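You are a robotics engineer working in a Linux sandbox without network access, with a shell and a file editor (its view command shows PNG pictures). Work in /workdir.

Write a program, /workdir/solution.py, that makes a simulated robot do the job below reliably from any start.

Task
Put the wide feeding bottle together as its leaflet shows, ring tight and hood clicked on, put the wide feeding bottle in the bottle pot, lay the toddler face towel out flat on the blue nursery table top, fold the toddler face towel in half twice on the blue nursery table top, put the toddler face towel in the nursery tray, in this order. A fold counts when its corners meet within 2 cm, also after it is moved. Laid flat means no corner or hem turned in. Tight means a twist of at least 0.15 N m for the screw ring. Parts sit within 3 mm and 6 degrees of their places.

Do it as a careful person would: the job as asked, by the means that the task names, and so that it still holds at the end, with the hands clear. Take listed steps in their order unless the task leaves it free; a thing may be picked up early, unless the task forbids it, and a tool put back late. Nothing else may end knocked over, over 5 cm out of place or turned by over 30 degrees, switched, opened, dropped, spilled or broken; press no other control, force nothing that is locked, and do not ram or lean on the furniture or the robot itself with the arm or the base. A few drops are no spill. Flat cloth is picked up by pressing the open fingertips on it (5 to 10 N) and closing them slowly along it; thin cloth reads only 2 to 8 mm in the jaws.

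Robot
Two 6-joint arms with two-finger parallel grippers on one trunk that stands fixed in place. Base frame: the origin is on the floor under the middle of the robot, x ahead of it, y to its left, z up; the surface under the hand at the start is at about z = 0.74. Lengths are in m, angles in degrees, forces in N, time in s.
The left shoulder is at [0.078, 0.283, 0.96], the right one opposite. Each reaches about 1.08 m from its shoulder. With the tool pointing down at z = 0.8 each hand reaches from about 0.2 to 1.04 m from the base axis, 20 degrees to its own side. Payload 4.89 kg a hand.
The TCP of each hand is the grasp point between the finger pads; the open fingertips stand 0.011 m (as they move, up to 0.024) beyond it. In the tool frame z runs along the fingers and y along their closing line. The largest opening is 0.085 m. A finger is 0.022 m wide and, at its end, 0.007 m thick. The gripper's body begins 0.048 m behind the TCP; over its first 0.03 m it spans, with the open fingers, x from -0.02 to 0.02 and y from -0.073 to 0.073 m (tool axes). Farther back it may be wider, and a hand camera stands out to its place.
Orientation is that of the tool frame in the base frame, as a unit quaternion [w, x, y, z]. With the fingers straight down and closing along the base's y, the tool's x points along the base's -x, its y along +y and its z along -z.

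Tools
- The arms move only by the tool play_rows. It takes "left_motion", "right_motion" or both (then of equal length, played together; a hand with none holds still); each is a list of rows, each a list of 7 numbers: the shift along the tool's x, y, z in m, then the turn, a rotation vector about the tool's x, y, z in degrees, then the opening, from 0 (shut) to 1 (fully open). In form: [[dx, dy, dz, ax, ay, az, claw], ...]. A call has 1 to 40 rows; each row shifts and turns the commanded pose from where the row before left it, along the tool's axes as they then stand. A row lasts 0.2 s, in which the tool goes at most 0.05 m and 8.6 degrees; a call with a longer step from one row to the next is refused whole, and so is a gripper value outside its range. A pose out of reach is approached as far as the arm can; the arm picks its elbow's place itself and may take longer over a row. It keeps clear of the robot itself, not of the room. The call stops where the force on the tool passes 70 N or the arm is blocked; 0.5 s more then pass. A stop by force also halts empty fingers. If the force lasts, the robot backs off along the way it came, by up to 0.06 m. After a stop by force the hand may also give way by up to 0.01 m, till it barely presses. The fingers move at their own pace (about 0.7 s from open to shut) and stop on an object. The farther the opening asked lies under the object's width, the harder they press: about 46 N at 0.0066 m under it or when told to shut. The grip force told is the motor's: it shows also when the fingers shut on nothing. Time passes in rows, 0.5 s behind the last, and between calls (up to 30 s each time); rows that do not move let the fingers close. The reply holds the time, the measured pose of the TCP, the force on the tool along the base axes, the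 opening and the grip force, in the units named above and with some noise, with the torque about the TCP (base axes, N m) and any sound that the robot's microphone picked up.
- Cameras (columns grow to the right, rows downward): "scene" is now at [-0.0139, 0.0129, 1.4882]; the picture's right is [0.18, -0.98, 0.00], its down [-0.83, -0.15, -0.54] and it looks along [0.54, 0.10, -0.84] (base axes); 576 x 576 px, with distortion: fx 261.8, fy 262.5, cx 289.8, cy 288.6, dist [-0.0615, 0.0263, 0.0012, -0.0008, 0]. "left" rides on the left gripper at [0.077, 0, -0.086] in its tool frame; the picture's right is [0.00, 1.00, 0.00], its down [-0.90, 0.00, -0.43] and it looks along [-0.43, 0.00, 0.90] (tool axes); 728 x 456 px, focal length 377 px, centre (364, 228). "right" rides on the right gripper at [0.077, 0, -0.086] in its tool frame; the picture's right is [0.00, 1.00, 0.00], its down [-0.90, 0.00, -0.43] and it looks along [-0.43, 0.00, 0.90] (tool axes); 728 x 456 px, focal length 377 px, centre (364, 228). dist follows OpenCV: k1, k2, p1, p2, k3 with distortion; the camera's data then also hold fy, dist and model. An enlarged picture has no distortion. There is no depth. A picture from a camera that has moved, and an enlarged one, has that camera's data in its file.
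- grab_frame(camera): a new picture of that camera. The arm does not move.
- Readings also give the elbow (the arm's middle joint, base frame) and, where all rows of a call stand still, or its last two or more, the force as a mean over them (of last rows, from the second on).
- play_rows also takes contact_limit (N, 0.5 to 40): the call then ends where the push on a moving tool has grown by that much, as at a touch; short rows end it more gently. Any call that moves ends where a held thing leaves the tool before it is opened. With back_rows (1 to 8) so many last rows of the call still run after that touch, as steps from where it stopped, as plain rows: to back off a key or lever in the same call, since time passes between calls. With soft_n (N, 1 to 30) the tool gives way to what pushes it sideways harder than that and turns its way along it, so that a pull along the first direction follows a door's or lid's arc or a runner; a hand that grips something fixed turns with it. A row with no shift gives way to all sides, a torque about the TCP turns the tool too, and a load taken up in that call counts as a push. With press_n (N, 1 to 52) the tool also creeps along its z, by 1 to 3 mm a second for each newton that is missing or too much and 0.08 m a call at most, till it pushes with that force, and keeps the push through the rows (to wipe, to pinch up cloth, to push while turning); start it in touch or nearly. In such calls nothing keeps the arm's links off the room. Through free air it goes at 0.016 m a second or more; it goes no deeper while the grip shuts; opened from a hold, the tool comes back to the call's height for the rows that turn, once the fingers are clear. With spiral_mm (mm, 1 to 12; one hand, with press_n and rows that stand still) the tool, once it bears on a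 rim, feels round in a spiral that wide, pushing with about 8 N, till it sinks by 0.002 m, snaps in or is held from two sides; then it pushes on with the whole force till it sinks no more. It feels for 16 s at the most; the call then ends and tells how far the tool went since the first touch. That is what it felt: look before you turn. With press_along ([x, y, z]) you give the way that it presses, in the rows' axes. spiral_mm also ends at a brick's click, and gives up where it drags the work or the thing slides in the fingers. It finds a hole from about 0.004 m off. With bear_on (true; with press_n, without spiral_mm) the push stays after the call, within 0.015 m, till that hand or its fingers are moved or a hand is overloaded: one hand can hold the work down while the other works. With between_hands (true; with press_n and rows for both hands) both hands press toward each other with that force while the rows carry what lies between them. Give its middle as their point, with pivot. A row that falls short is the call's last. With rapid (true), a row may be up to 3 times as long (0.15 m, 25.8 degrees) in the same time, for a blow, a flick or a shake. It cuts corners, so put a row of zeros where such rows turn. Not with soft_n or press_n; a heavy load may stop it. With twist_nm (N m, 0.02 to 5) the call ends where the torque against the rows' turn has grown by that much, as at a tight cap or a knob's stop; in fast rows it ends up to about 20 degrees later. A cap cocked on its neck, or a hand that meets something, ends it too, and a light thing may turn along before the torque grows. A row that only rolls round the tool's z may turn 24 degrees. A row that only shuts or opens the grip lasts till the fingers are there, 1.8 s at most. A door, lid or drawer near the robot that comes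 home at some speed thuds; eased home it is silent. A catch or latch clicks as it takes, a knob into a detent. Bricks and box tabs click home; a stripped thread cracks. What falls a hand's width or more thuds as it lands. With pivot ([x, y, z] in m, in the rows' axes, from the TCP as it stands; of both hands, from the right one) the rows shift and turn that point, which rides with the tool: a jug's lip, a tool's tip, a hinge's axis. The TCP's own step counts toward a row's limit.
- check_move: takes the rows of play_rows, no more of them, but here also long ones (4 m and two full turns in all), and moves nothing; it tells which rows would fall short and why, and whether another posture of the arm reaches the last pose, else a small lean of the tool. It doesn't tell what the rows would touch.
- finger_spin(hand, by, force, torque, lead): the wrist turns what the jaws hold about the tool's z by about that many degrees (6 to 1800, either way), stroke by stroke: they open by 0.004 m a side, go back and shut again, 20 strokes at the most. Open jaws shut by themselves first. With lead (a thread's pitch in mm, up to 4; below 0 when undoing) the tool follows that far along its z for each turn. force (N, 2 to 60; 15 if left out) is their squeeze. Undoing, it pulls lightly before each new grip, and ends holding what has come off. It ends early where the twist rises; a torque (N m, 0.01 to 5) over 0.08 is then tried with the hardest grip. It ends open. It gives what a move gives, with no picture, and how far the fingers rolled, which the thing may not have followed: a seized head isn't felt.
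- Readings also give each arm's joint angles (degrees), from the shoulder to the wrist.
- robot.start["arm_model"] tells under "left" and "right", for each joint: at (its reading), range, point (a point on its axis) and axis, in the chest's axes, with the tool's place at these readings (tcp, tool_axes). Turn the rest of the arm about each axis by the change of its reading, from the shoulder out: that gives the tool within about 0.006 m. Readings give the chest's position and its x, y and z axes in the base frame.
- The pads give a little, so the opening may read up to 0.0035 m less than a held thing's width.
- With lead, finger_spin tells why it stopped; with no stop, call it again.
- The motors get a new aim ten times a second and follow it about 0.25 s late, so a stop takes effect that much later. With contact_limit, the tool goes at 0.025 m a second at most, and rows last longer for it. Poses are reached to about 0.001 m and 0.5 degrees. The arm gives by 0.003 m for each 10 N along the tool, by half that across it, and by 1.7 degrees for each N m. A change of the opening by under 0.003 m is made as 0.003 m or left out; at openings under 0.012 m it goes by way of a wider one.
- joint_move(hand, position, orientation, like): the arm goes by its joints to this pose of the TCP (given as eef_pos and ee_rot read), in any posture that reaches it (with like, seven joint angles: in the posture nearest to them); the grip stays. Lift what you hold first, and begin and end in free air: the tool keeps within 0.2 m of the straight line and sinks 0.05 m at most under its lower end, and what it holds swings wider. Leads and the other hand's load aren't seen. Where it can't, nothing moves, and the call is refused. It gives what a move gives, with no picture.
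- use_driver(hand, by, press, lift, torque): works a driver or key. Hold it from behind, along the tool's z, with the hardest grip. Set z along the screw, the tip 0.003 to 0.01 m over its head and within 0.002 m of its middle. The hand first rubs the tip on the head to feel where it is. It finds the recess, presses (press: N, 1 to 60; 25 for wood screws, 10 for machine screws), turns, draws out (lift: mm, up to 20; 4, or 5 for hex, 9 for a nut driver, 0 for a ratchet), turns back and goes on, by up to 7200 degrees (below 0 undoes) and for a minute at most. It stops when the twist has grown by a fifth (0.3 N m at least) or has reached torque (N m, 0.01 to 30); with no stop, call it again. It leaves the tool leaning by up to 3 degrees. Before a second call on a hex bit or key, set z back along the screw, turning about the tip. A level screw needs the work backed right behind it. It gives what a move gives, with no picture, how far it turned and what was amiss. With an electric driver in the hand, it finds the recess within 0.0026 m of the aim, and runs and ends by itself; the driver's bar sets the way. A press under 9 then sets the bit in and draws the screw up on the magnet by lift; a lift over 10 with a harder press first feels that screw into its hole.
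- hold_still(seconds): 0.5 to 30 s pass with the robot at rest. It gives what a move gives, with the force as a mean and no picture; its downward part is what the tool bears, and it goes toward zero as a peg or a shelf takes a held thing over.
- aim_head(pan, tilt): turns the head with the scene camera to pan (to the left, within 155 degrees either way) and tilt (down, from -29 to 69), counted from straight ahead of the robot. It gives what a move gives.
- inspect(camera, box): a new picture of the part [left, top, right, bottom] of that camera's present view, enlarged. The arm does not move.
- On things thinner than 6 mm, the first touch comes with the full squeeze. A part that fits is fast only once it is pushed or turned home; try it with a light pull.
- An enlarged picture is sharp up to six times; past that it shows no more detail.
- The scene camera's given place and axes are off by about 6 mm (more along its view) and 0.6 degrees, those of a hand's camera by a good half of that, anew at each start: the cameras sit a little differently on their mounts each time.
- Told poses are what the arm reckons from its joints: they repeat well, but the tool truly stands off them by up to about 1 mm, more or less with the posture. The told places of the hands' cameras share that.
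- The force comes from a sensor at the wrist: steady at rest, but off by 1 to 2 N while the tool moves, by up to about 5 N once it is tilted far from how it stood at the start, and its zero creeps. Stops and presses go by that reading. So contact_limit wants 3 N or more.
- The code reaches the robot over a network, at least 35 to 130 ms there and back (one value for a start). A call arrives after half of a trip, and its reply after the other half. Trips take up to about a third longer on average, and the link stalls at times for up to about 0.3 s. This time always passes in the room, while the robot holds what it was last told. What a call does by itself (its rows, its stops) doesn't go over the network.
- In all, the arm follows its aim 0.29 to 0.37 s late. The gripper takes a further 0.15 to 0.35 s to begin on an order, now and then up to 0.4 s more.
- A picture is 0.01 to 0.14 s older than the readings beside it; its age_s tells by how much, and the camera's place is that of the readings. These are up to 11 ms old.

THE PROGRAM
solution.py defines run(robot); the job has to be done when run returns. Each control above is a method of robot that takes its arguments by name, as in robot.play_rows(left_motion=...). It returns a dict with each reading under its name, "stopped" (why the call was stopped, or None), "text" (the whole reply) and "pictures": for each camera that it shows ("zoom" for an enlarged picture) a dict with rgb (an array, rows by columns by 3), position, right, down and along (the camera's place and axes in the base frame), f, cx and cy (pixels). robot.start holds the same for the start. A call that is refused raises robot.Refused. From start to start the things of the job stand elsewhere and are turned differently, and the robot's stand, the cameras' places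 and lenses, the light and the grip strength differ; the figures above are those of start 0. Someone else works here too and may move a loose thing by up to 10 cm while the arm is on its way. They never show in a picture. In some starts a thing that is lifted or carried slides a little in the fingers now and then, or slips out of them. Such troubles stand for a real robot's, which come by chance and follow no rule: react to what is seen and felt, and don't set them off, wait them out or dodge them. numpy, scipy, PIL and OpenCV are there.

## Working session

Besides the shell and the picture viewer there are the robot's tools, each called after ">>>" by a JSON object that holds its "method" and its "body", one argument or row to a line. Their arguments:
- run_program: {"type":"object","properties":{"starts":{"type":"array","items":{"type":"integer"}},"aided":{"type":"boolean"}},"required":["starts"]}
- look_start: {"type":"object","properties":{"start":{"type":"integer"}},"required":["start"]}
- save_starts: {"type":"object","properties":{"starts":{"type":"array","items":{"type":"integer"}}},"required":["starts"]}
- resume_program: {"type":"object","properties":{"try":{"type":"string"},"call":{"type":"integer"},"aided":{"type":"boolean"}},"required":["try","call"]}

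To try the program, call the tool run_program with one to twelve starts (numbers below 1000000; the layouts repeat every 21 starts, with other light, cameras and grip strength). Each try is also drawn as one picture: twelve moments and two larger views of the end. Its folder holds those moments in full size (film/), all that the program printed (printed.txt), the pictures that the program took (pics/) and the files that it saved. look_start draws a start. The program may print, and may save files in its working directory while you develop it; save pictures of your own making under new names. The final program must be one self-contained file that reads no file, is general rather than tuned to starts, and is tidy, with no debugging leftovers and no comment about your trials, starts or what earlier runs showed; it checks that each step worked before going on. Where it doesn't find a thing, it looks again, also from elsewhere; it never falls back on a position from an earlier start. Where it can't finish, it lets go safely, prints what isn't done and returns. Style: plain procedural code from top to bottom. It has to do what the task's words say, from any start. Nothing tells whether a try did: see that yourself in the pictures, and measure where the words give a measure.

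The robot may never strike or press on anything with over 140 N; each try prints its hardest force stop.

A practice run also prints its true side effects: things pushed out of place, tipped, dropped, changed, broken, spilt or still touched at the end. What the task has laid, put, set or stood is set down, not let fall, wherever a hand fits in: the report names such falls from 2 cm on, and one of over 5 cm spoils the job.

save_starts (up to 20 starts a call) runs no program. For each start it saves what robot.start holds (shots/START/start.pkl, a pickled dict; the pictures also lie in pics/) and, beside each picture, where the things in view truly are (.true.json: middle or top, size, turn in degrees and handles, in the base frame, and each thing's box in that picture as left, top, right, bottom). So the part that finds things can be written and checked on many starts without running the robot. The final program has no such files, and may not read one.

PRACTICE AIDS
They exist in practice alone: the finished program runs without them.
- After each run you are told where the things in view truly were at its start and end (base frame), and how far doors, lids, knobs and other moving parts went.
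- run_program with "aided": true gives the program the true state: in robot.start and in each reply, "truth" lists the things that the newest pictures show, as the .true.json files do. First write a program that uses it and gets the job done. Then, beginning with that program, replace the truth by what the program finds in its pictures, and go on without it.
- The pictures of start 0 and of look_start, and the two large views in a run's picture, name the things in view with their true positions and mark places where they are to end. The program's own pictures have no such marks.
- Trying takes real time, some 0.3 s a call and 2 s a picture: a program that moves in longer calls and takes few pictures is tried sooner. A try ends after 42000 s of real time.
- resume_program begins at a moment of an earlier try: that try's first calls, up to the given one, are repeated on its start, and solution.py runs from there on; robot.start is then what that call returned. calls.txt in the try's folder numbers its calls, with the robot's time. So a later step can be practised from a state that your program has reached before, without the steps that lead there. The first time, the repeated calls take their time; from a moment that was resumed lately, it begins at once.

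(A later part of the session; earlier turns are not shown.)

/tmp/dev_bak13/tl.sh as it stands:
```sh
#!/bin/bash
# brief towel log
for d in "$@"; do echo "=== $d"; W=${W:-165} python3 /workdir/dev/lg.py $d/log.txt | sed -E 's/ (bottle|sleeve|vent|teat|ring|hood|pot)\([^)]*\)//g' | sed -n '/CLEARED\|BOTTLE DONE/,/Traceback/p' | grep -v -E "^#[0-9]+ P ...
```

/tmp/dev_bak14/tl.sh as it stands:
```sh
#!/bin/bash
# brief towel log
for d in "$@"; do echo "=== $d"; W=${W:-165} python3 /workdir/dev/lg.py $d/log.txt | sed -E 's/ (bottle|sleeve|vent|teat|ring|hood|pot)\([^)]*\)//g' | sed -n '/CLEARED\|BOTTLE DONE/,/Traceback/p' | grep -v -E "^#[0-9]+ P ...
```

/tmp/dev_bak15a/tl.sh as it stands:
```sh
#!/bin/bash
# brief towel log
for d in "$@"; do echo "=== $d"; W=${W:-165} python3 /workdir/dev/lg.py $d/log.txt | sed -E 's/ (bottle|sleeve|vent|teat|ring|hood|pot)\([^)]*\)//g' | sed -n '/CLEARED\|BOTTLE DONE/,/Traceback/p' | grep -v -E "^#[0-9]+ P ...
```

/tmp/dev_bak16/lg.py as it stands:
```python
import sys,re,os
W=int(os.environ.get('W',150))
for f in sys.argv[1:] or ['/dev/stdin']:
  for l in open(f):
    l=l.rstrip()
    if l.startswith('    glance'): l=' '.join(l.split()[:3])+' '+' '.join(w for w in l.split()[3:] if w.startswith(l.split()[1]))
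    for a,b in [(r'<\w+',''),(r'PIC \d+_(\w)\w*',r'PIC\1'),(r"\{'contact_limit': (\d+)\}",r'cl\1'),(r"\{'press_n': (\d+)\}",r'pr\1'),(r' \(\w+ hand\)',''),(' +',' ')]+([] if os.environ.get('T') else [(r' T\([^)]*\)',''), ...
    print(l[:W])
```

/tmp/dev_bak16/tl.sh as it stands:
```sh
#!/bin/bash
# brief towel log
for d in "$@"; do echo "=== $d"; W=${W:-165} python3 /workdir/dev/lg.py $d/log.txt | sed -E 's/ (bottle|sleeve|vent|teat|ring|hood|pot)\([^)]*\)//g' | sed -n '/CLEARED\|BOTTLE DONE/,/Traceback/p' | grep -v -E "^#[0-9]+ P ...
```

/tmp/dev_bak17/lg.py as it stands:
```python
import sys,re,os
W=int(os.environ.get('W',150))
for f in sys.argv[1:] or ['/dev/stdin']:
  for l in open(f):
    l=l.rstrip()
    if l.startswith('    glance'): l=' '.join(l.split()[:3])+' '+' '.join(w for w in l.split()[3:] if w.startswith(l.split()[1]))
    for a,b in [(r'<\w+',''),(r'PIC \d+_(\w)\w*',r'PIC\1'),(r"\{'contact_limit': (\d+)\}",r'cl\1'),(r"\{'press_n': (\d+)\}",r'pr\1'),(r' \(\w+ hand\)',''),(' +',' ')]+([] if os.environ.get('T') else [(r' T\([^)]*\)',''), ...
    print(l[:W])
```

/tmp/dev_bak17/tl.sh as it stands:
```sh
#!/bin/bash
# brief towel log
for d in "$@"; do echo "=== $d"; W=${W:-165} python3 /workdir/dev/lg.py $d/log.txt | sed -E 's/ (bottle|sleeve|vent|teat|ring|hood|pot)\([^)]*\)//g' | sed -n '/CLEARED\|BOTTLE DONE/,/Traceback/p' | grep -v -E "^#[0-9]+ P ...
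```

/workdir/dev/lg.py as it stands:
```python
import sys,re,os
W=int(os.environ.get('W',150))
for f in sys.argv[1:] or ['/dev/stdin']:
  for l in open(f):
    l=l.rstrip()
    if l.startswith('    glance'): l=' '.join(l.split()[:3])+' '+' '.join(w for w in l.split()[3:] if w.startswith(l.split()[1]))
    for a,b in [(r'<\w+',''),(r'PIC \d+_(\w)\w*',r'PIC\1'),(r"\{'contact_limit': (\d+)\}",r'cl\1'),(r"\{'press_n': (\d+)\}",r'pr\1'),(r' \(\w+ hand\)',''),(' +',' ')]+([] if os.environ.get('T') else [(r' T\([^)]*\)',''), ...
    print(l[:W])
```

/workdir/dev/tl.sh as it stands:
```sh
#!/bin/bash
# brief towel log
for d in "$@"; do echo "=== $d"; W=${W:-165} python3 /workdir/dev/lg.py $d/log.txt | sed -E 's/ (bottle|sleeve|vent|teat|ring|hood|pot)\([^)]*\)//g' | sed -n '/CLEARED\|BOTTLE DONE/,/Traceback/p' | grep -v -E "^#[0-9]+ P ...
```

```bash
cd /workdir; for s in 113 116 121; do W=200 dev/tl.sh runs/042_start$s | grep -v -E "tip |outermost|corner_below d|pinch_corners => True" | cut -c1-170; done
```

```text
=== runs/042_start113
BOTTLE DONE
 look_at_towel area 0.0261 (447,384|135) (464,344|118) (501,288|75) (595,312|118) (623,335|88) (626,391|146) (628,424|136) (635,422|26) (642,469|99) (498,471|143) (465,47
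 pinch_corners => False
 look_at_towel area 0.0239 (427,369|128) (444,329|114) (479,275|73) (569,298|120) (595,320|85) (599,373|148) (601,404|136) (607,404|29) (614,449|97) (476,451|146) (445,45
 change_hands length 0.148
 change_hands length 0.299
 take_diagonal => True
 draw_taut 0.438
#198 381s draw_out:1513 L(557.5,241.5,820.1) o4.2 F-0.3 R(594.4,-163.5,819.6) o2.7 F-0.2
 draw_taut 0.296
 hangs_open => True
#215 412s draw_out:1513 L(597.7,186.9,779.6) o4.9 F-0.8 R(623.9,-104.8,780.8) o4.6 F0.8
 look_at_towel area 0.0864 (392,-118|88) (660,-126|87) (683,196|87) (430,215|94)
 can_fold => True
 fold_lengthwise => None
 look_at_towel area 0.0853 (406,-121|86) (664,-125|92) (681,195|91) (428,212|94)
 can_fold => True
#243 450s swing_over:1653 L(502,179.2,800.5) o4.6 F-0.4 R(482.4,-122.1,800) o4.9 F-0.2
 fold_gauge l (436,212) front 68 d 138 side 28
 fold_gauge r (401,-123) front 81 d 149 side 6
#246 452s swing_over:1668 L(493.7,179.4,800.2) o4.6 F0.1 R(464.2,-123.6,800.5) o4.9 F-0.6
 fold_gauge l (437,211) front 58 d 137 side 27
 fold_gauge r (399,-123) front 66 d 139 side 4
#249 454s swing_over:1668 L(488,179.1,800.6) o4.6 F0.2 R(446.8,-124,800.1) o4.9 F-0.2
 fold_gauge l (438,209) front 51 d 130 side 27
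 fold_gauge r (396,-123) front 51 d 135 side 3
#252 455s swing_over:1668 L(487.5,178.3,800.3) o4.6 F-0.1 R(437.3,-123.9,800.7) o4.9 F-0.9
 fold_gauge l (438,208) front 50 d 130 side 26
 fold_gauge r (396,-124) front 42 d 130 side 3
#255 457s swing_over:1668 L(487.8,177,800.4) o4.6 F-0.4 R(436,-124.5,800.2) o4.9 F-0.8
#256 459s fold_lengthwise:1725 L(479,177.4,783.2) o4.6 F3.7 R(428.2,-124.5,782.8) o4.6 F-1.3
#259 PICl>
 stacked_corners l at(438,208) (5,-10) (9,-11) (-5,3)
#260 PICr>
 stacked_corners r at(396,-124) (10,8) (10,7) (9,8)
 fold_lengthwise => 11,10,8,10
 look_at_towel area 0.0448 (387,-132|93) (520,-140|93) (564,185|79) (441,204|99)
#273 483s swing_over:1653 L(451,-55.9,811.1) o6.8 F-1.1
 fold_gauge l (383,-131) front 84 d 196 side 57
#275 484s swing_over:1668 L(453.1,-73.5,810.4) o6.8 F0.3
 fold_gauge l (384,-130) front 66 d 185 side 61
#277 486s swing_over:1668 L(453.5,-79.4,810.7) o6.8 F0.2
 fold_gauge l (384,-131) front 61 d 182 side 62
#279 487s swing_over:1668 L(453.7,-80.5,810.6) o6.8 F-0.4
#280 488s fold_across:1761 L(453.1,-80.5,791.6) o6.8 F1
 stacked_corners l at(384,-131) (-15,-7) (1,-3) (-6,2)
 fold_across => 16
 look_at_towel area 0.0232 (385,-133|89) (527,-137|83) (531,19|96) (407,40|99)
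#295 516s lay_folded:1781 R(550.6,-317.6,825.4) o14.1 F-0.9
#296 518s lay_folded:1781 R(536,-258.7,789) o14.1 F-0.6
 look_at_towel area 0.0245 (486,-387|118) (637,-372|69) (595,-211|103) (466,-224|98)
#302 525s travel:428 R(516.5,-396.4,923.6) o39.9 F-0.6
 stacked_corners r at(487,-401) (-27,-8) (-2,-10) (-7,-1)
 put_in_tray => 23
 look_at_towel area 0.0255 (496,-395|119) (649,-380|68) (607,-215|105) (475,-229|97)
 pinch_corners => False
 look_at_towel area 0.0234 (475,-379|116) (621,-364|68) (580,-206|103) (454,-220|95)
 change_hands length 0.087
 change_hands length 0.162
 change_hands length 0.300
 change_hands length 0.285
 change_hands length 0.296
 change_hands length 0.285
 take_diagonal => False
 look_at_towel area 0.0385 (417,4|83) (531,-36|96) (561,-12|131) (695,186|102) (613,261|87) (445,63|129)
#411 691s take_up:1595 L(464.2,244,829.5) o7.2 F0.3
 look_at_towel area 0.0305 (440,87|81) (476,60|84) (701,195|70) (615,259|94) (517,267|163) (497,274|86) (459,248|86)
#425 712s take_up:1595 L(479.8,316.1,829) o7.6 F0
 look_at_towel area 0.0289 (450,235|74) (500,220|140) (676,182|95) (518,392|120) (461,421|97) (443,388|128)
 pinch_corners => False
 look_at_towel area 0.0265 (423,371|128) (430,226|72) (480,210|137) (648,175|95) (496,375|118) (442,404|97)
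 change_hands length 0.203
 take_diagonal => True
 draw_taut 0.421
#466 786s draw_out:1513 L(559.2,232.7,819.2) o3.4 F-0.7 R(592.4,-155.5,819.1) o2.3 F-1
 draw_taut 0.342
#482 810s see_saw:1543 L(543.6,125.6,1283) o4.6 F-1.8 R(543.2,-23.6,1010.3) o2.3 F1.5
#483 812s see_saw:1545 L(543.6,126.3,1282.4) o4.6 F-2.1 R(544.2,-23.2,1009.4) o2.3 F0.8
 draw_taut 0.341
#487 819s see_saw:1543 L(544.2,56.4,1009.8) o4.6 F-1 R(544.5,-94.6,1281.1) o2.3 F-1.4
#488 820s see_saw:1545 L(544.1,56.2,1009.7) o4.6 F-1 R(544.7,-94.9,1281.5) o2.3 F-1.4
 draw_taut 0.339
 change_hands length 0.359
 take_diagonal => True
 draw_taut 0.440
#520 883s draw_out:1513 L(558,242.5,820.4) o3.0 F-0.9 R(593.4,-165.9,818.6) o4.6 F-1
 draw_taut 0.292
 hangs_open => False
#537 909s see_saw:1543 L(544.1,55.9,1009.7) o3.0 F-1.8 R(544.2,-93.9,1223.1) o4.9 F-0.8
#538 911s see_saw:1545 L(544,56,1009.6) o3.0 F-1.6 R(544.1,-94.2,1223.9) o4.9 F-0.4
 draw_taut 0.296
 hangs_open => False
#543 917s see_saw:1543 L(543.8,125.9,1229.9) o3.0 F-1.2 R(543.6,-24.4,1009.4) o4.9 F0.9
#544 919s see_saw:1545 L(543.6,125.6,1229.1) o3.0 F-1.7 R(543.8,-24,1008.9) o4.9 F0.6
 draw_taut 0.299
 hangs_open => False
 change_hands length 0.384
 take_diagonal => True
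 draw_taut 0.438
#577 980s draw_out:1513 L(558.2,239.9,819.6) o4.6 F-1.3 R(593.7,-166.2,820.3) o2.7 F-0.3
 draw_taut 0.325
 hangs_open => True
#594 1011s draw_out:1513 L(596.5,199.7,780.4) o2.3 F-0.3 R(624.7,-120.8,780.2) o4.6 F1.2
 look_at_towel area 0.0880 (402,-150|91) (668,-136|88) (656,191|90) (398,185|95)
 can_fold => True
#608 1032s swing_over:1653 L(474.4,158.5,799.7) o5.3 F-1.2 R(478.6,-145.6,801.3) o4.2 F-0.1
 fold_gauge l (406,191) front 67 d 136 side 34
 fold_gauge r (398,-146) front 81 d 151 side -2
#611 1033s swing_over:1668 L(470.5,163.8,799.8) o5.3 F-0.8 R(460,-142.8,800.7) o4.2 F0.2
 fold_gauge l (406,191) front 64 d 136 side 29
 fold_gauge r (398,-145) front 62 d 139 side 1
#614 1035s swing_over:1668 L(467.1,164.5,799.9) o5.3 F-1.3 R(443.8,-142.1,801.1) o4.2 F-0.3
 fold_gauge l (406,191) front 60 d 133 side 28
 fold_gauge r (392,-145) front 52 d 135 side 1
#617 1036s swing_over:1668 L(467.1,163.8,799) o5.3 F-0.8 R(432.4,-141.9,801.1) o4.2 F-0.1
 fold_gauge l (406,190) front 60 d 131 side 28
 fold_gauge r (392,-144) front 41 d 133 side 1
#620 1038s swing_over:1668 L(466.2,162.9,799.3) o5.3 F-0.5 R(425.9,-142.5,801.1) o4.2 F0.1
 fold_gauge l (406,189) front 59 d 130 side 28
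 fold_gauge r (391,-144) front 35 d 129 side 0
#623 1039s swing_over:1668 L(466.4,162.4,799.4) o5.3 F-0.4 R(425.6,-141.7,801) o4.2 F0.2
#624 1041s fold_lengthwise:1725 L(458.8,162.2,782.7) o4.9 F2.8 R(418.1,-141.7,782.7) o3.4 F-0.3
#627 PICl>
 stacked_corners l at(406,189) (-35,-12) (-5,2) (-6,4)
#628 PICr>
 stacked_corners r at(391,-144) (-33,0) (-8,-5) (-9,-3)
#629 1050s stroke_out:1703 L(426.3,155.3,923.2) o14.8 F-1 R(409.6,-108,924.9) o14.8 F0.3
#630 1052s stroke_out:1706 L(426.5,155.3,923.1) o75.6 F-1 R(409.7,-108,924.8) o75.6 F0.2
#631 PICl>
 stacked_corners l at(406,189) (22,-13) (24,-15) (11,-3)
#632 PICr>
 stacked_corners r at(391,-144) (5,2) (5,1) (4,2)
 fold_lengthwise => 14,11,2,5
 look_at_towel area 0.0445 (388,-146|94) (523,-148|88) (510,183|100) (391,178|96)
Traceback (most recent call last):
=== runs/042_start116
BOTTLE DONE
 look_at_towel area 0.0220 (446,329|108) (501,288|147) (509,286|154) (549,260|127) (593,249|56) (604,278|3) (623,335|154) (624,363|142) (631,364|28) (639,409|100) (501,41
 pinch_corners => False
 look_at_towel area 0.0201 (426,315|112) (478,276|147) (493,269|103) (524,249|139) (567,238|53) (578,265|1) (596,320|157) (597,348|151) (604,348|29) (613,388|98) (479,397
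 change_hands length 0.344
 take_diagonal => True
 draw_taut 0.413
#170 347s draw_out:1513 L(551.1,164.8,819.9) o3.0 F-0.7 R(551,-217.4,819.4) o3.0 F-0.4
 draw_taut 0.277
 hangs_open => False
#187 373s see_saw:1543 L(531.6,96.4,1206.5) o5.9 F-0.5 R(531.4,-52.7,1010) o3.0 F0.1
#188 375s see_saw:1545 L(531.8,96.5,1205.8) o5.9 F-0.5 R(532.6,-52.9,1009.4) o3.0 F-0.4
 draw_taut 0.274
 hangs_open => False
#193 381s see_saw:1543 L(531.7,27.3,1010.2) o5.9 F0.2 R(531.8,-123.7,1201.9) o3.0 F-1.7
#194 383s see_saw:1545 L(532.5,28,1010.3) o5.9 F0.1 R(532.2,-123.9,1201.7) o3.0 F-1.5
 draw_taut 0.275
 hangs_open => False
 change_hands length 0.363
 take_diagonal => True
 draw_taut 0.437
#227 443s draw_out:1513 L(550.9,176.4,820.5) o3.0 F-0.4 R(551.6,-231,820.5) o2.2 F-0.4
 draw_taut 0.300
 hangs_open => True
#244 474s draw_out:1513 L(585.7,122.5,780) o6.3 F1.2 R(586.8,-174.5,780.9) o2.2 F-0.4
 look_at_towel area 0.0849 (380,-194|99) (624,-189|95) (624,132|89) (363,136|90)
 can_fold => True
#258 496s swing_over:1653 L(441.6,108.7,800.8) o4.4 F-0.4 R(458.3,-193,799.8) o5.2 F-0.6
 fold_gauge l (368,139) front 73 d 140 side 32
 fold_gauge r (373,-195) front 85 d 152 side 1
#261 498s swing_over:1668 L(433.9,110.5,800.9) o4.4 F-0.3 R(440.4,-194.1,799.9) o5.2 F-0.6
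 fold_gauge l (368,139) front 65 d 138 side 29
 fold_gauge r (374,-195) front 66 d 138 side -0
#264 501s swing_over:1668 L(429.1,110.1,801) o4.4 F-0.3 R(424.3,-194.3,799.5) o5.2 F-1
 fold_gauge l (370,138) front 59 d 135 side 28
 fold_gauge r (371,-195) front 53 d 136 side -0
#267 503s swing_over:1668 L(429,108.9,800.8) o4.4 F-0.3 R(411.5,-194,799.4) o5.2 F-0.8
 fold_gauge l (370,136) front 59 d 132 side 28
 fold_gauge r (372,-193) front 40 d 127 side -2
#270 505s swing_over:1668 L(429,107.9,800.9) o4.4 F-0.5 R(411.5,-190.6,799.5) o5.2 F-0.9
#271 507s fold_lengthwise:1725 L(420.5,107.7,782.7) o4.4 F-0.9 R(403.3,-191,783.1) o4.8 F-1.2
#274 PICl>
 stacked_corners l at(370,136) (-5,-12) (-6,-1) (-7,1)
#275 PICr>
 stacked_corners r at(372,-193) (14,17) (13,17) (13,17)
 fold_lengthwise => 11,2,17,14
 look_at_towel area 0.0437 (365,-208|91) (498,-199|85) (506,121|86) (376,134|89)
 can_fold => False
 change_hands length 0.368
 take_diagonal => True
 draw_taut 0.439
#314 577s draw_out:1513 L(550.9,179.2,820.3) o3.0 F-0.4 R(550.2,-230.9,819.4) o2.2 F-0.6
 draw_taut 0.304
 hangs_open => True
#331 608s draw_out:1513 L(585.6,124.2,779.8) o3.0 F0.6 R(584.6,-176.3,779.4) o4.4 F0.5
 look_at_towel area 0.0774 (356,-167|94) (616,-197|91) (665,112|86) (617,118|111) (447,150|91)
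 can_fold => False
 draw_taut 0.305
 hangs_open => True
#351 642s draw_out:1513 L(585.1,125,779.6) o6.7 F0.6 R(584.4,-176.4,780.6) o4.4 F0.9
 look_at_towel area 0.0865 (350,-176|94) (608,-189|94) (621,135|91) (362,151|92)
 can_fold => True
 fold_lengthwise => None
 look_at_towel area 0.0842 (366,-178|91) (613,-182|102) (630,135|92) (372,151|90)
 can_fold => True
 fold_lengthwise => None
 look_at_towel area 0.0842 (371,-179|97) (619,-182|101) (633,135|81) (376,149|93)
 draw_taut 0.304
 hangs_open => True
#399 711s draw_out:1513 L(585.9,122.1,779.5) o5.9 F0.7 R(586.4,-175.4,780.7) o4.4 F0
 look_at_towel area 0.0861 (350,-184|87) (611,-192|93) (622,132|95) (366,144|85)
 can_fold => True
#413 732s swing_over:1653 L(441.6,112.3,800.8) o4.8 F-0.6 R(428.1,-185.2,799.5) o5.2 F-0.2
 fold_gauge l (378,144) front 65 d 136 side 28
 fold_gauge r (354,-190) front 74 d 139 side 9
#416 734s swing_over:1668 L(438.5,111.6,800.8) o4.8 F-0.2 R(409.9,-191,799.7) o5.2 F-0.7
 fold_gauge l (379,138) front 60 d 136 side 23
 fold_gauge r (345,-195) front 64 d 134 side 7
#419 735s swing_over:1668 L(435.2,106.7,800.7) o4.8 F-0.3 R(399.9,-195.8,799.4) o5.2 F-0.9
 fold_gauge l (380,134) front 56 d 135 side 24
 fold_gauge r (336,-199) front 63 d 133 side 6
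#422 737s swing_over:1668 L(432.7,102.4,800.8) o4.8 F-0.8 R(391.6,-200,799.1) o5.2 F-1
 fold_gauge l (380,130) front 54 d 134 side 25
 fold_gauge r (328,-201) front 63 d 134 side 5
#425 738s swing_over:1668 L(432.6,99.4,801) o4.8 F-0.7 R(382.7,-202.4,799.2) o5.2 F-0.8
 fold_gauge l (380,128) front 54 d 134 side 26
 fold_gauge r (320,-203) front 62 d 134 side 4
#428 740s swing_over:1668 L(431.8,96.4,800.2) o4.8 F-0.3 R(373.8,-203.5,799.3) o5.2 F-0.9
 fold_gauge l (380,125) front 53 d 133 side 26
 fold_gauge r (315,-203) front 59 d 136 side 3
#431 742s swing_over:1668 L(431.6,94.3,800.5) o4.8 F-0.3 R(361.1,-203.5,799.5) o5.2 F-0.6
#432 744s fold_lengthwise:1725 L(423.9,94.8,783.5) o4.8 F-1.7 R(353.3,-203.5,781.1) o5.2 F-1.3
#435 PICl>
 stacked_corners l at(380,125) (-13,-11) (-13,-11) (-19,-1)
#436 PICr>
 stacked_corners r at(315,-203) (9,5) (8,4) (7,5)
 fold_lengthwise => 14,6,5,9
 look_at_towel area 0.0430 (309,-203|98) (437,-228|90) (518,86|80) (396,120|86)
#449 769s swing_over:1653 L(385,-136.4,809.5) o6.7 F-0.2
 fold_gauge l (304,-206) front 88 d 202 side 61
#451 770s swing_over:1668 L(382.1,-154.6,810) o6.7 F-0.6
 fold_gauge l (305,-205) front 68 d 185 side 62
#453 772s swing_over:1668 L(380.7,-162.5,809.7) o6.7 F-0.3
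 fold_gauge l (305,-205) front 60 d 181 side 62
#455 773s swing_over:1668 L(381.7,-162.7,809.8) o6.7 F-0.6
#456 774s fold_across:1761 L(380.9,-163.1,792.1) o6.7 F-0.4
 stacked_corners l at(305,-205) (-15,0) (-4,0) (-6,1)
 fold_across => 17
 look_at_towel area 0.0223 (305,-200|96) (436,-230|87) (465,-78|105) (349,-35|91)
#471 804s lay_folded:1781 R(483.9,-361.6,817.1) o14.4 F-0.4
#472 806s lay_folded:1781 R(481.1,-313.8,788.6) o14.4 F-0.6
 look_at_towel area 0.0232 (430,-442|113) (558,-432|76) (534,-268|103) (408,-269|93)
#478 812s travel:428 R(448,-442.3,923.6) o40.3 F-0.6
 stacked_corners r at(418,-445) (-18,-4) (1,-8) (-3,-5)
 put_in_tray => 17
TOWEL DONE
#480 815s travel:428 R(338.2,326.4,981.2) o80.3 F-0.8
glance pot True
#482 817s return_pot:1125 R(331.5,328.9,935.8) o80.3 F-0.6
#483 820s return_pot:1126 R(331.2,329.2,883.5) o80.3 F0 cl4
#484 822s return_pot:1127 R(331.2,329.3,883.5) o50.7 F-0.2
#485 830s slide_pot:1071 R(405.2,31.7,886.5) o50.7 F-1.8
#486 831s slide_pot:1072 R(405.3,32.3,883.2) o50.7 F-0.3 cl4 row 3: touch
#487 833s release:645 R(404.9,31.9,925) o80.7 F-0.8
#488 835s travel:428 R(405,31.8,979.8) o80.7 F-1.1
glance pot True
END wall 7303
=== runs/042_start121
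BOTTLE DONE
 look_at_towel area 0.0260 (446,332|127) (463,295|116) (500,253|119) (576,239|89) (624,288|84) (626,343|149) (642,379|131) (643,417|99) (496,419|139) (467,423|98)
 pinch_corners => False
 look_at_towel area 0.0238 (445,280|115) (481,241|114) (551,228|88) (597,276|87) (599,328|156) (614,363|131) (615,400|96) (475,401|142) (446,404|97) (426,319|118)
 change_hands length 0.137
 change_hands length 0.187
 take_diagonal => True
 draw_taut 0.439
#186 350s draw_out:1513 L(568.2,184.3,820) o2.4 F0.1 R(566.7,-225.6,820.6) o2.7 F-0.2
 draw_taut 0.307
 hangs_open => True
#203 381s draw_out:1513 L(602.4,132.5,779.3) o2.4 F0.5 R(604.3,-172.2,780.5) o4.1 F0.1
 look_at_towel area 0.0897 (379,-210|91) (646,-188|84) (620,145|92) (357,126|94)
 can_fold => True
 fold_lengthwise => None
 look_at_towel area 0.0872 (398,-212|93) (653,-179|98) (625,145|88) (368,122|94)
 can_fold => True
 fold_lengthwise => None
 look_at_towel area 0.0876 (403,-215|93) (659,-177|89) (625,143|95) (368,119|94)
 draw_taut 0.304
 hangs_open => True
#251 449s draw_out:1513 L(603.9,128.9,779.5) o4.1 F-1.1 R(602.9,-170.8,779.7) o4.4 F-0.5
 look_at_towel area 0.0903 (369,-174|91) (636,-188|88) (646,147|87) (376,155|92)
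 can_fold => True
#266 472s swing_over:1653 L(450.8,124.2,800.3) o5.1 F-0.9 R(444.1,-176.8,801) o4.8 F0.6
 fold_gauge l (382,154) front 70 d 136 side 27
 fold_gauge r (369,-178) front 75 d 143 side 5
#269 473s swing_over:1668 L(448.9,121.9,800.2) o5.1 F-0.7 R(425.7,-180.1,800.6) o4.8 F0.5
 fold_gauge l (383,151) front 67 d 136 side 27
 fold_gauge r (363,-181) front 62 d 136 side 3
#272 475s swing_over:1668 L(446.9,119.8,799.9) o5.1 F0 R(412.6,-182.2,800.7) o4.8 F-0.9
 fold_gauge l (384,148) front 64 d 136 side 26
 fold_gauge r (360,-182) front 53 d 134 side 2
#275 476s swing_over:1668 L(443.8,116.7,799.9) o5.1 F-0.8 R(403.5,-183.3,800.7) o4.8 F-0.3
 fold_gauge l (384,146) front 61 d 137 side 27
 fold_gauge r (358,-184) front 45 d 130 side 2
#278 478s swing_over:1668 L(439.8,114.5,800.3) o5.1 F-0.4 R(400.2,-184.6,800.2) o4.8 F-0.1
 fold_gauge l (383,145) front 58 d 136 side 28
 fold_gauge r (357,-185) front 43 d 128 side 2
#281 479s swing_over:1668 L(436.6,113.2,800.1) o5.1 F-0.1 R(399.2,-185.8,800.4) o4.8 F-0.2
#282 481s fold_lengthwise:1725 L(428.7,114.1,782.1) o4.8 F1.6 R(390.5,-185.2,782.4) o4.4 F1
#285 PICl>
 stacked_corners l at(383,145) (-4,-8) (-6,3) (-6,3)
#286 PICr>
 stacked_corners r at(357,-185) (8,11) (7,11) (5,12)
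 fold_lengthwise => 13,2,11,8
 look_at_towel area 0.0449 (352,-195|95) (485,-198|94) (517,129|86) (387,146|91)
#299 505s swing_over:1653 L(414.2,-115.8,810.8) o6.5 F-0.1
 fold_gauge l (348,-196) front 87 d 200 side 57
#301 506s swing_over:1668 L(418.4,-134.5,810.5) o6.5 F-0.9
 fold_gauge l (349,-195) front 67 d 185 side 62
#303 508s swing_over:1668 L(418.9,-140.7,810.7) o6.5 F-0.3
 fold_gauge l (349,-195) front 61 d 183 side 63
#305 509s swing_over:1668 L(419,-141.8,810.5) o6.5 F0.4
#306 510s fold_across:1761 L(418.9,-142,791.8) o6.5 F0.8
 stacked_corners l at(349,-195) (-14,-2) (-1,0) (-5,2)
 fold_across => 16
 look_at_towel area 0.0234 (352,-195|94) (489,-199|81) (492,-39|97) (363,-19|89)
#322 540s lay_folded:1781 R(637.8,-392.7,836.4) o13.3 F0.9
#323 543s lay_folded:1781 R(671.4,-330.6,791.7) o13.3 F0.6
 look_at_towel area 0.0255 (700,-473|81) (751,-332|107) (633,-257|89) (554,-404|112)
#329 549s travel:428 R(573.2,-425.3,924.9) o40.5 F0.2
 stacked_corners r at(547,-411) (-19,-10) (1,-19) (-7,-6)
 put_in_tray => 20
 look_at_towel area 0.0266 (715,-483|79) (767,-342|109) (647,-262|89) (566,-410|110)
 change_hands length 0.298
 change_hands length 0.282
 take_diagonal => True
 draw_taut 0.439
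#382 639s draw_out:1513 L(570.3,185.3,819.9) o2.4 F-0.4 R(568.7,-225.7,818.9) o3.7 F0
 draw_taut 0.287
 hangs_open => False
#399 666s see_saw:1543 L(541.1,30.2,1009.4) o2.4 F0.3 R(540.8,-120.3,1219) o5.1 F-0.3
#400 668s see_saw:1545 L(541.4,30.5,1009.2) o2.4 F-0.3 R(541.3,-120.3,1218.9) o5.1 F0
 draw_taut 0.292
 hangs_open => True
#405 679s draw_out:1513 L(605.1,123.2,779.6) o2.7 F-0.9 R(603.6,-164.2,779.9) o5.1 F-0.1
 look_at_towel area 0.0768 (378,-111|90) (636,-185|102) (702,104|83) (658,139|119) (529,189|94)
 draw_taut 0.318
 hangs_open => True
#426 716s draw_out:1513 L(605.1,136.9,779.2) o3.7 F-0.7 R(602.7,-177.8,780.2) o4.1 F-0.5
 look_at_towel area 0.0899 (370,-192|98) (636,-191|86) (627,141|96) (360,143|86)
 can_fold => True
#440 737s swing_over:1653 L(437.6,114.2,800.1) o4.1 F-0.3 R(445.7,-192.3,801.6) o4.8 F0.5
 fold_gauge l (371,140) front 66 d 138 side 27
 fold_gauge r (362,-195) front 84 d 147 side 2
#443 739s swing_over:1668 L(432.7,111.4,800.2) o4.1 F-0.7 R(428.3,-194.1,801.5) o4.8 F0.3
 fold_gauge l (373,138) front 60 d 137 side 26
 fold_gauge r (358,-197) front 70 d 136 side 3
#446 740s swing_over:1668 L(429.7,108.6,800) o4.1 F-0.6 R(414.9,-196.2,801.2) o4.8 F-0.3
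 fold_gauge l (373,135) front 57 d 137 side 26
 fold_gauge r (353,-200) front 62 d 132 side 4
#449 742s swing_over:1668 L(425.7,106.2,800.3) o4.1 F-1.3 R(408.4,-198.7,800.9) o4.8 F-0.4
 fold_gauge l (374,133) front 52 d 134 side 27
 fold_gauge r (348,-201) front 60 d 133 side 3
#452 743s swing_over:1668 L(425.7,104.1,800) o4.1 F-0.7 R(401.1,-200.6,800.8) o4.8 F-0.5
 fold_gauge l (374,131) front 52 d 133 side 27
 fold_gauge r (343,-202) front 58 d 134 side 2
#455 745s swing_over:1668 L(425.8,102.6,800) o4.1 F-0.6 R(393.3,-201.7,800.9) o4.8 F0.4
 fold_gauge l (374,129) front 52 d 133 side 26
 fold_gauge r (341,-202) front 52 d 132 side 1
#458 746s swing_over:1668 L(426,99.4,800) o4.1 F-0.8 R(387.7,-202,800.8) o4.8 F-0.5
#459 748s fold_lengthwise:1725 L(418.2,99.8,781.6) o4.1 F0.7 R(379.6,-201.7,783.1) o4.8 F1.1
#462 PICl>
 stacked_corners l at(374,129) (0,-12) (-2,1) (-2,1)
#463 PICr>
 stacked_corners r at(341,-202) (10,10) (9,9) (8,10)
 fold_lengthwise => 11,2,10,10
 look_at_towel area 0.0457 (334,-211|94) (468,-221|89) (503,113|86) (373,127|88)
#476 774s swing_over:1653 L(405.4,-134,810.4) o6.5 F-0.5
 fold_gauge l (331,-212) front 86 d 200 side 66
#478 775s swing_over:1668 L(404.8,-152.4,810.1) o6.5 F-0.8
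 fold_gauge l (332,-211) front 66 d 186 side 66
#480 776s swing_over:1668 L(405.3,-158.1,810.2) o6.5 F-1.7
 fold_gauge l (332,-211) front 60 d 183 side 67
#482 778s swing_over:1668 L(405.2,-158.1,810.2) o6.5 F-1.9
#483 779s fold_across:1761 L(405.2,-158,790.9) o6.5 F0.4
 stacked_corners l at(332,-211) (-15,-3) (-5,-4) (-10,2)
 fold_across => 14
 look_at_towel area 0.0241 (329,-202|103) (473,-220|84) (481,-64|105) (354,-33|93)
#499 811s lay_folded:1781 R(643.3,-382.3,825.7) o12.9 F0.1
#500 813s lay_folded:1781 R(671.4,-330.4,788.2) o12.9 F-0.2
 look_at_towel area 0.0257 (555,-410|105) (698,-472|83) (749,-331|109) (632,-256|91)
#506 820s travel:428 R(574.6,-422.2,925.6) o39.4 F0.4
 stacked_corners r at(548,-410) (-16,-12) (0,-8) (-5,-5)
 put_in_tray => 14
TOWEL DONE
#508 822s travel:428 R(330.5,-373.3,979.8) o79.6 F-0.1
glance pot True
#510 823s return_pot:1125 R(327.8,-372.3,935.1) o79.6 F0
#511 826s return_pot:1126 R(328.3,-372.3,882.3) o79.6 F0.8 cl4
#512 828s return_pot:1127 R(328.3,-372.3,882.6) o50.0 F1
#513 833s slide_pot:1071 R(372.6,-236.5,886.5) o50.0 F-1.5
#514 834s slide_pot:1072 R(372.6,-236.6,882.6) o50.0 F0.9 cl4 row 3: touch
#515 837s release:645 R(372.2,-236.7,925.6) o79.9 F-0.4
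#516 838s travel:428 R(375.4,-235.5,979.2) o79.9 F-0.2
glance pot True
END wall 7375
```

```bash
cd /workdir; for s in 123 108; do W=200 dev/tl.sh runs/042_start$s | grep -v -E "tip |outermost|corner_below d|pinch_corners => True|see_saw:1545|swing_over" | cut -c1-150; done;  W=200 python3 dev/lg.py runs/042_start108/log.txt | sed -n '/GIVEUP/,$p' | grep -E "look_at_towel a|draw_taut 0|hangs_open =|draw_out|change_hands l|take_diag.* =>|see_saw:1543" | cut -c1-150
```

```text
=== runs/042_start123
BOTTLE DONE
 look_at_towel area 0.0253 (600,390|111) (613,348|108) (647,286|71) (730,289|87) (780,374|91) (778,420|53) (788,413|36) (799,459|87) (645,468|165) (60
 pinch_corners => False
 look_at_towel area 0.0232 (573,374|120) (586,334|109) (619,274|69) (699,276|85) (747,358|90) (745,402|53) (752,396|44) (766,439|84) (618,447|169) (57
 change_hands length 0.203
 take_diagonal => True
 draw_taut 0.438
#224 422s draw_out:1513 L(656.3,238.9,820.4) o4.3 F0.4 R(693.1,-165.5,820.4) o3.1 F0.5
 draw_taut 0.324
 hangs_open => False
#242 450s see_saw:1543 L(594.1,126.1,1261.9) o4.3 F-0.3 R(594.5,-24.7,1010.1) o3.1 F-0.8
 draw_taut 0.325
 hangs_open => True
#248 464s draw_out:1513 L(694.2,199.2,779) o4.3 F1.2 R(723.1,-120.7,780.1) o3.1 F0.3
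 look_at_towel area 0.0802 (578,-161|95) (770,-104|85) (730,224|89) (472,154|88)
 can_fold => False
 draw_taut 0.305
 hangs_open => True
#269 500s draw_out:1513 L(696.6,188.9,779.8) o5.5 F1.1 R(722.1,-110.2,779.3) o3.9 F0.5
 look_at_towel area 0.0879 (501,-143|92) (766,-120|87) (736,205|98) (475,186|89)
 can_fold => True
 fold_gauge l (487,187) front 65 d 140 side 29
 fold_gauge r (481,-154) front 97 d 150 side 12
 fold_gauge l (489,185) front 53 d 136 side 26
 fold_gauge r (475,-156) front 85 d 148 side 6
 fold_gauge l (490,181) front 49 d 135 side 24
 fold_gauge r (470,-159) front 72 d 139 side 6
 fold_gauge l (491,177) front 46 d 133 side 24
 fold_gauge r (462,-162) front 63 d 137 side 5
 fold_gauge l (492,173) front 45 d 132 side 24
 fold_gauge r (452,-164) front 60 d 136 side 4
 fold_gauge l (492,171) front 45 d 129 side 26
 fold_gauge r (444,-165) front 57 d 138 side 2
#302 534s fold_lengthwise:1725 L(531,145.4,782) o3.9 F-0.5 R(480,-161.7,783.3) o3.1 F1
#305 PICl>
 stacked_corners l at(492,171) (5,-8) (4,-10) (-6,1)
#306 PICr>
 stacked_corners r at(444,-165) (9,-4) (8,-4) (-31,14)
 fold_lengthwise => 15,11,-4,9
 look_at_towel area 0.0441 (444,-162|103) (568,-183|90) (621,147|82) (494,164|89)
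 fold_gauge l (436,-163) front 81 d 194 side 60
 fold_gauge l (436,-162) front 63 d 181 side 60
#325 565s fold_across:1761 L(503.9,-111.9,791.7) o6.6 F1.4
 stacked_corners l at(436,-162) (-14,-4) (-2,0) (-3,2)
 fold_across => 19
 look_at_towel area 0.0225 (442,-160|105) (579,-172|84) (590,-27|102) (464,8|89)
#340 594s lay_folded:1781 R(829.1,-363.5,936.5) o12.9 F0.6
#341 599s lay_folded:1781 R(829.1,-212.8,789.4) o12.9 F1.1
 look_at_towel area 0.0225 (748,-288|115) (805,-334|121) (908,-333|75) (895,-190|119) (755,-166|85)
 put_in_tray => inf
 look_at_towel area 0.0235 (763,-294|113) (822,-341|120) (927,-339|75) (912,-192|119) (771,-170|86)
 corner_below none
 pinch_corners => False
 look_at_towel area 0.0215 (730,-281|112) (786,-326|125) (887,-325|74) (874,-186|118) (739,-162|87)
 change_hands length 0.115
 change_hands length 0.307
 change_hands length 0.274
 change_hands length 0.316
 change_hands length 0.280
 change_hands length 0.296
 take_diagonal => False
 look_at_towel area 0.0453 (559,-49|92) (659,-66|98) (829,149|97) (739,246|131) (526,19|93)
 change_hands length 0.400
 take_diagonal => True
 draw_taut 0.440
#485 828s draw_out:1513 L(655.3,240.1,820.7) o2.7 F0.6 R(691.3,-167.3,820) o2.7 F0
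 draw_taut 0.306
 hangs_open => False
#503 856s see_saw:1543 L(593.6,126.7,1241.3) o3.9 F-0.7 R(592.7,-25.1,1010.2) o2.7 F0.1
 draw_taut 0.306
 hangs_open => True
#509 870s draw_out:1513 L(694.9,189.4,780.5) o3.9 F1 R(721,-110.1,780.1) o2.7 F0.8
 look_at_towel area 0.0797 (667,-138|100) (691,-132|124) (817,-97|95) (717,211|96) (465,134|88)
 can_fold => False
 corner_below none
 pinch_corners => False
 look_at_towel area 0.0797 (669,-137|111) (692,-131|150) (817,-97|95) (716,211|97) (464,134|88)
 can_fold => False
 corner_below none
 pinch_corners => False
 look_at_towel area 0.0797 (669,-137|106) (692,-132|154) (817,-98|95) (716,211|96) (464,135|88)
 can_fold => False
 pinch_corners => False
 look_at_towel area 0.0797 (667,-137|104) (694,-131|152) (816,-98|95) (717,211|96) (465,135|88)
 can_fold => False
 pinch_corners => False
 look_at_towel area 0.0797 (669,-137|106) (690,-132|149) (817,-97|95) (716,211|96) (464,134|88)
 can_fold => False
 corner_below none
 pinch_corners => False
 change_hands length 0.201
 take_diagonal => True
 draw_taut 0.438
#573 975s draw_out:1513 L(655.6,240,820.6) o3.5 F0.9 R(692.2,-167,820.1) o2.7 F0.3
 draw_taut 0.311
 hangs_open => True
#591 1007s draw_out:1513 L(694.5,192.4,778.6) o4.3 F1.2 R(721.9,-113.5,779.9) o2.3 F-0.2
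 look_at_towel area 0.0851 (572,-157|94) (812,-90|93) (731,215|92) (469,158|87)
 can_fold => False
 draw_taut 0.305
 hangs_open => True
#612 1043s draw_out:1513 L(696.5,190.3,780) o4.7 F0.1 R(720.3,-110.6,779.4) o3.9 F0.5
 look_at_towel area 0.0873 (496,-140|96) (759,-122|88) (731,205|97) (474,190|90)
 can_fold => True
 fold_gauge l (483,191) front 69 d 136 side 28
 fold_gauge r (488,-148) front 85 d 149 side 9
 fold_gauge l (484,186) front 65 d 136 side 23
 fold_gauge r (483,-153) front 72 d 139 side 7
 fold_gauge l (485,180) front 60 d 137 side 22
 fold_gauge r (475,-158) front 64 d 135 side 7
 fold_gauge l (485,177) front 55 d 135 side 24
 fold_gauge r (466,-161) front 63 d 134 side 5
 fold_gauge l (486,173) front 54 d 134 side 25
 fold_gauge r (458,-164) front 60 d 136 side 3
 fold_gauge l (486,171) front 54 d 133 side 26
 fold_gauge r (455,-164) front 52 d 134 side 3
#646 1078s fold_lengthwise:1725 L(533,145.5,782.6) o3.9 F-0.5 R(490.1,-161.3,781.9) o5.1 F2.3
#649 PICl>
 stacked_corners l at(486,171) (0,-11) (-5,1) (-6,2)
#650 PICr>
 stacked_corners r at(455,-164) (8,8) (7,8) (7,8)
 fold_lengthwise => 11,6,8,8
 look_at_towel area 0.0446 (450,-169|92) (583,-176|90) (618,151|80) (488,166|91)
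 fold_gauge l (443,-169) front 85 d 202 side 65
 fold_gauge l (444,-168) front 66 d 185 side 63
 fold_gauge l (444,-168) front 60 d 183 side 62
#670 1107s fold_across:1761 L(512.5,-115.5,790.2) o6.2 F0.6
 stacked_corners l at(444,-168) (-19,3) (-8,4) (-8,4)
 fold_across => 17
 look_at_towel area 0.0230 (444,-160|93) (585,-175|83) (591,-23|112) (468,7|100)
#686 1138s lay_folded:1781 R(829.8,-369.7,952.2) o13.7 F0.8
#687 1143s lay_folded:1781 R(829.6,-209.6,788.3) o13.7 F1.4
 look_at_towel area 0.0237 (758,-292|120) (804,-333|118) (917,-327|71) (893,-173|111) (759,-161|93)
#693 1152s travel:428 R(788.6,-336.8,922.8) o39.8 F0.3
 stacked_corners r at(760,-337) (-19,-3) (2,-10) (0,-7)
 put_in_tray => 20
 look_at_towel area 0.0246 (773,-298|120) (821,-341|116) (936,-334|72) (912,-176|110) (774,-164|94)
Traceback (most recent call last):
=== runs/042_start108
 look_at_towel area 0.0214 (460,331|1) (471,298|100) (505,289|111) (513,261|104) (574,266|56) (581,270|62) (605,284|15) (625,340|149) (625,378|40) (63
 look_at_towel area 0.0192 (440,318|1) (452,285|101) (483,276|120) (492,250|103) (549,254|55) (554,258|63) (598,324|125) (598,363|42) (609,355|22) (61
 change_hands length 0.260
 take_diagonal => True
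 draw_taut 0.440
#225 433s draw_out:1513 L(583.9,257.5,819.2) o3.6 F0.3 R(582.4,-153,820.1) o2.8 F0
 change_hands length 0.376
 take_diagonal => True
 draw_taut 0.441
#255 489s draw_out:1513 L(583,258,819.1) o4.0 F0.4 R(584.9,-151.8,819.7) o2.8 F-0.2
 draw_taut 0.297
 hangs_open => False
#272 514s see_saw:1543 L(546.9,66.2,1009.5) o4.0 F0.9 R(547.2,-83.5,1230.5) o6.0 F-0.9
 draw_taut 0.302
 hangs_open => False
#278 522s see_saw:1543 L(547.5,136.4,1235.7) o4.0 F-0.9 R(547.8,-12.9,1010.8) o6.0 F1.9
 draw_taut 0.300
 hangs_open => False
 change_hands length 0.369
 take_diagonal => True
 draw_taut 0.440
#312 582s draw_out:1513 L(582.7,258.1,818.7) o3.6 F0.5 R(582.4,-152,820.2) o2.4 F-0.2
 draw_taut 0.297
 hangs_open => False
#329 607s see_saw:1543 L(546.7,66,1009) o3.6 F0.8 R(548,-83.4,1231.8) o4.4 F-1.3
 draw_taut 0.300
 hangs_open => True
#335 621s draw_out:1513 L(616.9,199.5,778.9) o3.6 F0.7 R(618.2,-96,780.7) o4.4 F1.8
 look_at_towel area 0.0639 (389,-66|92) (652,-102|72) (645,182|130) (616,218|80) (519,241|98)
 look_at_towel area 0.0639 (388,-64|92) (652,-102|72) (645,183|132) (615,218|83) (518,241|99)
 look_at_towel area 0.0640 (388,-65|91) (652,-101|70) (644,180|129) (615,218|75) (519,241|98)
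 look_at_towel area 0.0639 (388,-65|91) (652,-101|71) (645,184|134) (616,218|74) (519,241|98)
 look_at_towel area 0.0639 (388,-64|91) (652,-102|72) (645,183|132) (615,218|84) (518,241|99)
 change_hands length 0.232
 change_hands length 0.310
 change_hands length 0.291
 take_diagonal => True
 draw_taut 0.439
#414 741s draw_out:1513 L(584.5,257.9,820.5) o3.6 F0.1 R(584.1,-154,820.9) o2.4 F-0.8
 change_hands length 0.351
 take_diagonal => True
 draw_taut 0.435
#444 799s draw_out:1513 L(583.5,256.6,819.8) o2.8 F0.6 R(584.5,-150.3,819.5) o3.6 F-0.7
 change_hands length 0.355
 take_diagonal => True
 draw_taut 0.434
#474 854s draw_out:1513 L(583.3,254.8,819.5) o2.4 F0.6 R(584.3,-147.2,819.8) o4.4 F-0.3
 change_hands length 0.346
 take_diagonal => True
 draw_taut 0.440
#504 915s draw_out:1513 L(581.4,256.6,819.4) o3.6 F0.5 R(584.6,-149.5,819.5) o3.6 F-0.4
 draw_taut 0.297
 hangs_open => False
#521 941s see_saw:1543 L(548.1,136.1,1230.4) o6.0 F-0.5 R(547.9,-13.4,1010.7) o3.6 F0.2
 draw_taut 0.302
 hangs_open => False
#527 949s see_saw:1543 L(547.7,66.9,1009.7) o6.0 F0.7 R(548.4,-83.4,1236.4) o3.6 F-1.4
 draw_taut 0.304
```

```bash
cd /workdir; for d in runs/042_* runs/038_* runs/039_*; do grep -E "pinch:[0-9]+<fold_lengthwise|fold_lengthwise =>" $d/log.txt | grep -B1 "fold_lengthwise =>" | grep -v "^--" | sed -E 's/.* L\([^)]*\) (o[0-9.]+).* R\([^)]*\) (o[0-9.]+).*/\1 \2/' | tr -s ' \n' ' ' | sed 's/fold_lengthwise//g'; echo " [$d]"; done; cat dev/tr.py | head -50
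```

```text
 [runs/042_start108]
  => 5,9,19,3  => 14,4,11,-1  => 5,14,15,-11  [runs/042_start110]
  => 22,-26,2,12  => 13,3,7,14  [runs/042_start112]
  => None  => 11,10,8,10  => 14,11,2,5  [runs/042_start113]
  => 11,2,17,14  => None  => None  => 14,6,5,9  [runs/042_start116]
  => 9,-4,6,-5  [runs/042_start119]
  => None  => None  => 13,2,11,8  => 11,2,10,10  [runs/042_start121]
  => 15,11,-4,9  => 11,6,8,8  [runs/042_start123]
 [runs/038_start66]
  => None  => 16,3,2,2  [runs/038_start67]
  => None  => 20,-3,3,-6  => 4,-42,6,-41  => 19,-5,-4,-2  [runs/038_start69]
  => 14,2,7,7  [runs/038_start70]
  => 13,11,12,-3  => 17,11,9,8  [runs/038_start72]
  => None  => 9,-48,7,-41  => 14,1,9,-1  [runs/038_start74]
 [runs/038_start76]
  => 18,7,3,4  => 19,8,8,8  => 16,9,12,13  [runs/038_start81]
  => 10,3,13,3  [runs/039_start102]
 [runs/039_start88]
  => 9,12,15,-2  [runs/039_start90]
  => 1,5,15,-11  [runs/039_start93]
 [runs/039_start95]
  => 13,1,12,-10  [runs/039_start97]
"""corner offsets (along way; toward near side) from the bottom corner, on the table and in the tray"""
import sys,pickle,glob,re,numpy as np,cv2
src=''.join(open('/workdir/dev/'+f).read() for f in('s1_head.py','s2_vision.py','s3_move.py','s5a_cloth.py','s5b_towel.py','s5c_fold.py')); exec(src)
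def own(f):
    p,tr,st=pickle.load(open(f,'rb')); c=[np.array(q['own_corners']) for q in tr or [] if 'own_corners' in q]
    return (c[0] if c else None),st
for d in sys.argv[1:]:
    fs=sorted(glob.glob(d+'/*.pkl'))
    for i,f in enumerate(fs):
        if not re.search('pinch_(grip_folded|put_in_tray)',f): continue
        later=[g for g in fs[i+1:i+5] if 'look_at_towel' in g]
        if not later or not any('lay_folded' in g for g in fs[i+1:i+3]): continue
        c0,s0=own(f); c1,_=own(later[0]); _,s1=own(fs[i+1]); order=np.argsort(c0[:,2])
        out=[]
        for c,s in((c0,s0),(c1,s1)):
            way=heading(s['AIM']['right'][3]+90); way*=-np.sign(way[1]); ax=np.array([way,-across(way)])
            out.append(((c[order,:2]-c[order[0],:2])@ax.T*1000))
        fm=lambda a:' '.join('(%3.0f,%3.0f)'%tuple(v) for v in a[1:])
        print(d[5:].ljust(12),'table',fm(out[0]),'%2.0f'%spread_of(out[0]),'tray',fm(out[1]),'%2.0f'%spread_of(out[1]),'change',fm(out[1]-out[0]),'jaws %.1f'%(1000*s0['R']['right_opening']),'lean %.0f'%s1['AIM']['right'][5],'turn %.0f'%(s1['AIM']['right'][3]-s0['AIM']['right'][3]), (c1[order,2]*1000).round().astype(int))
```

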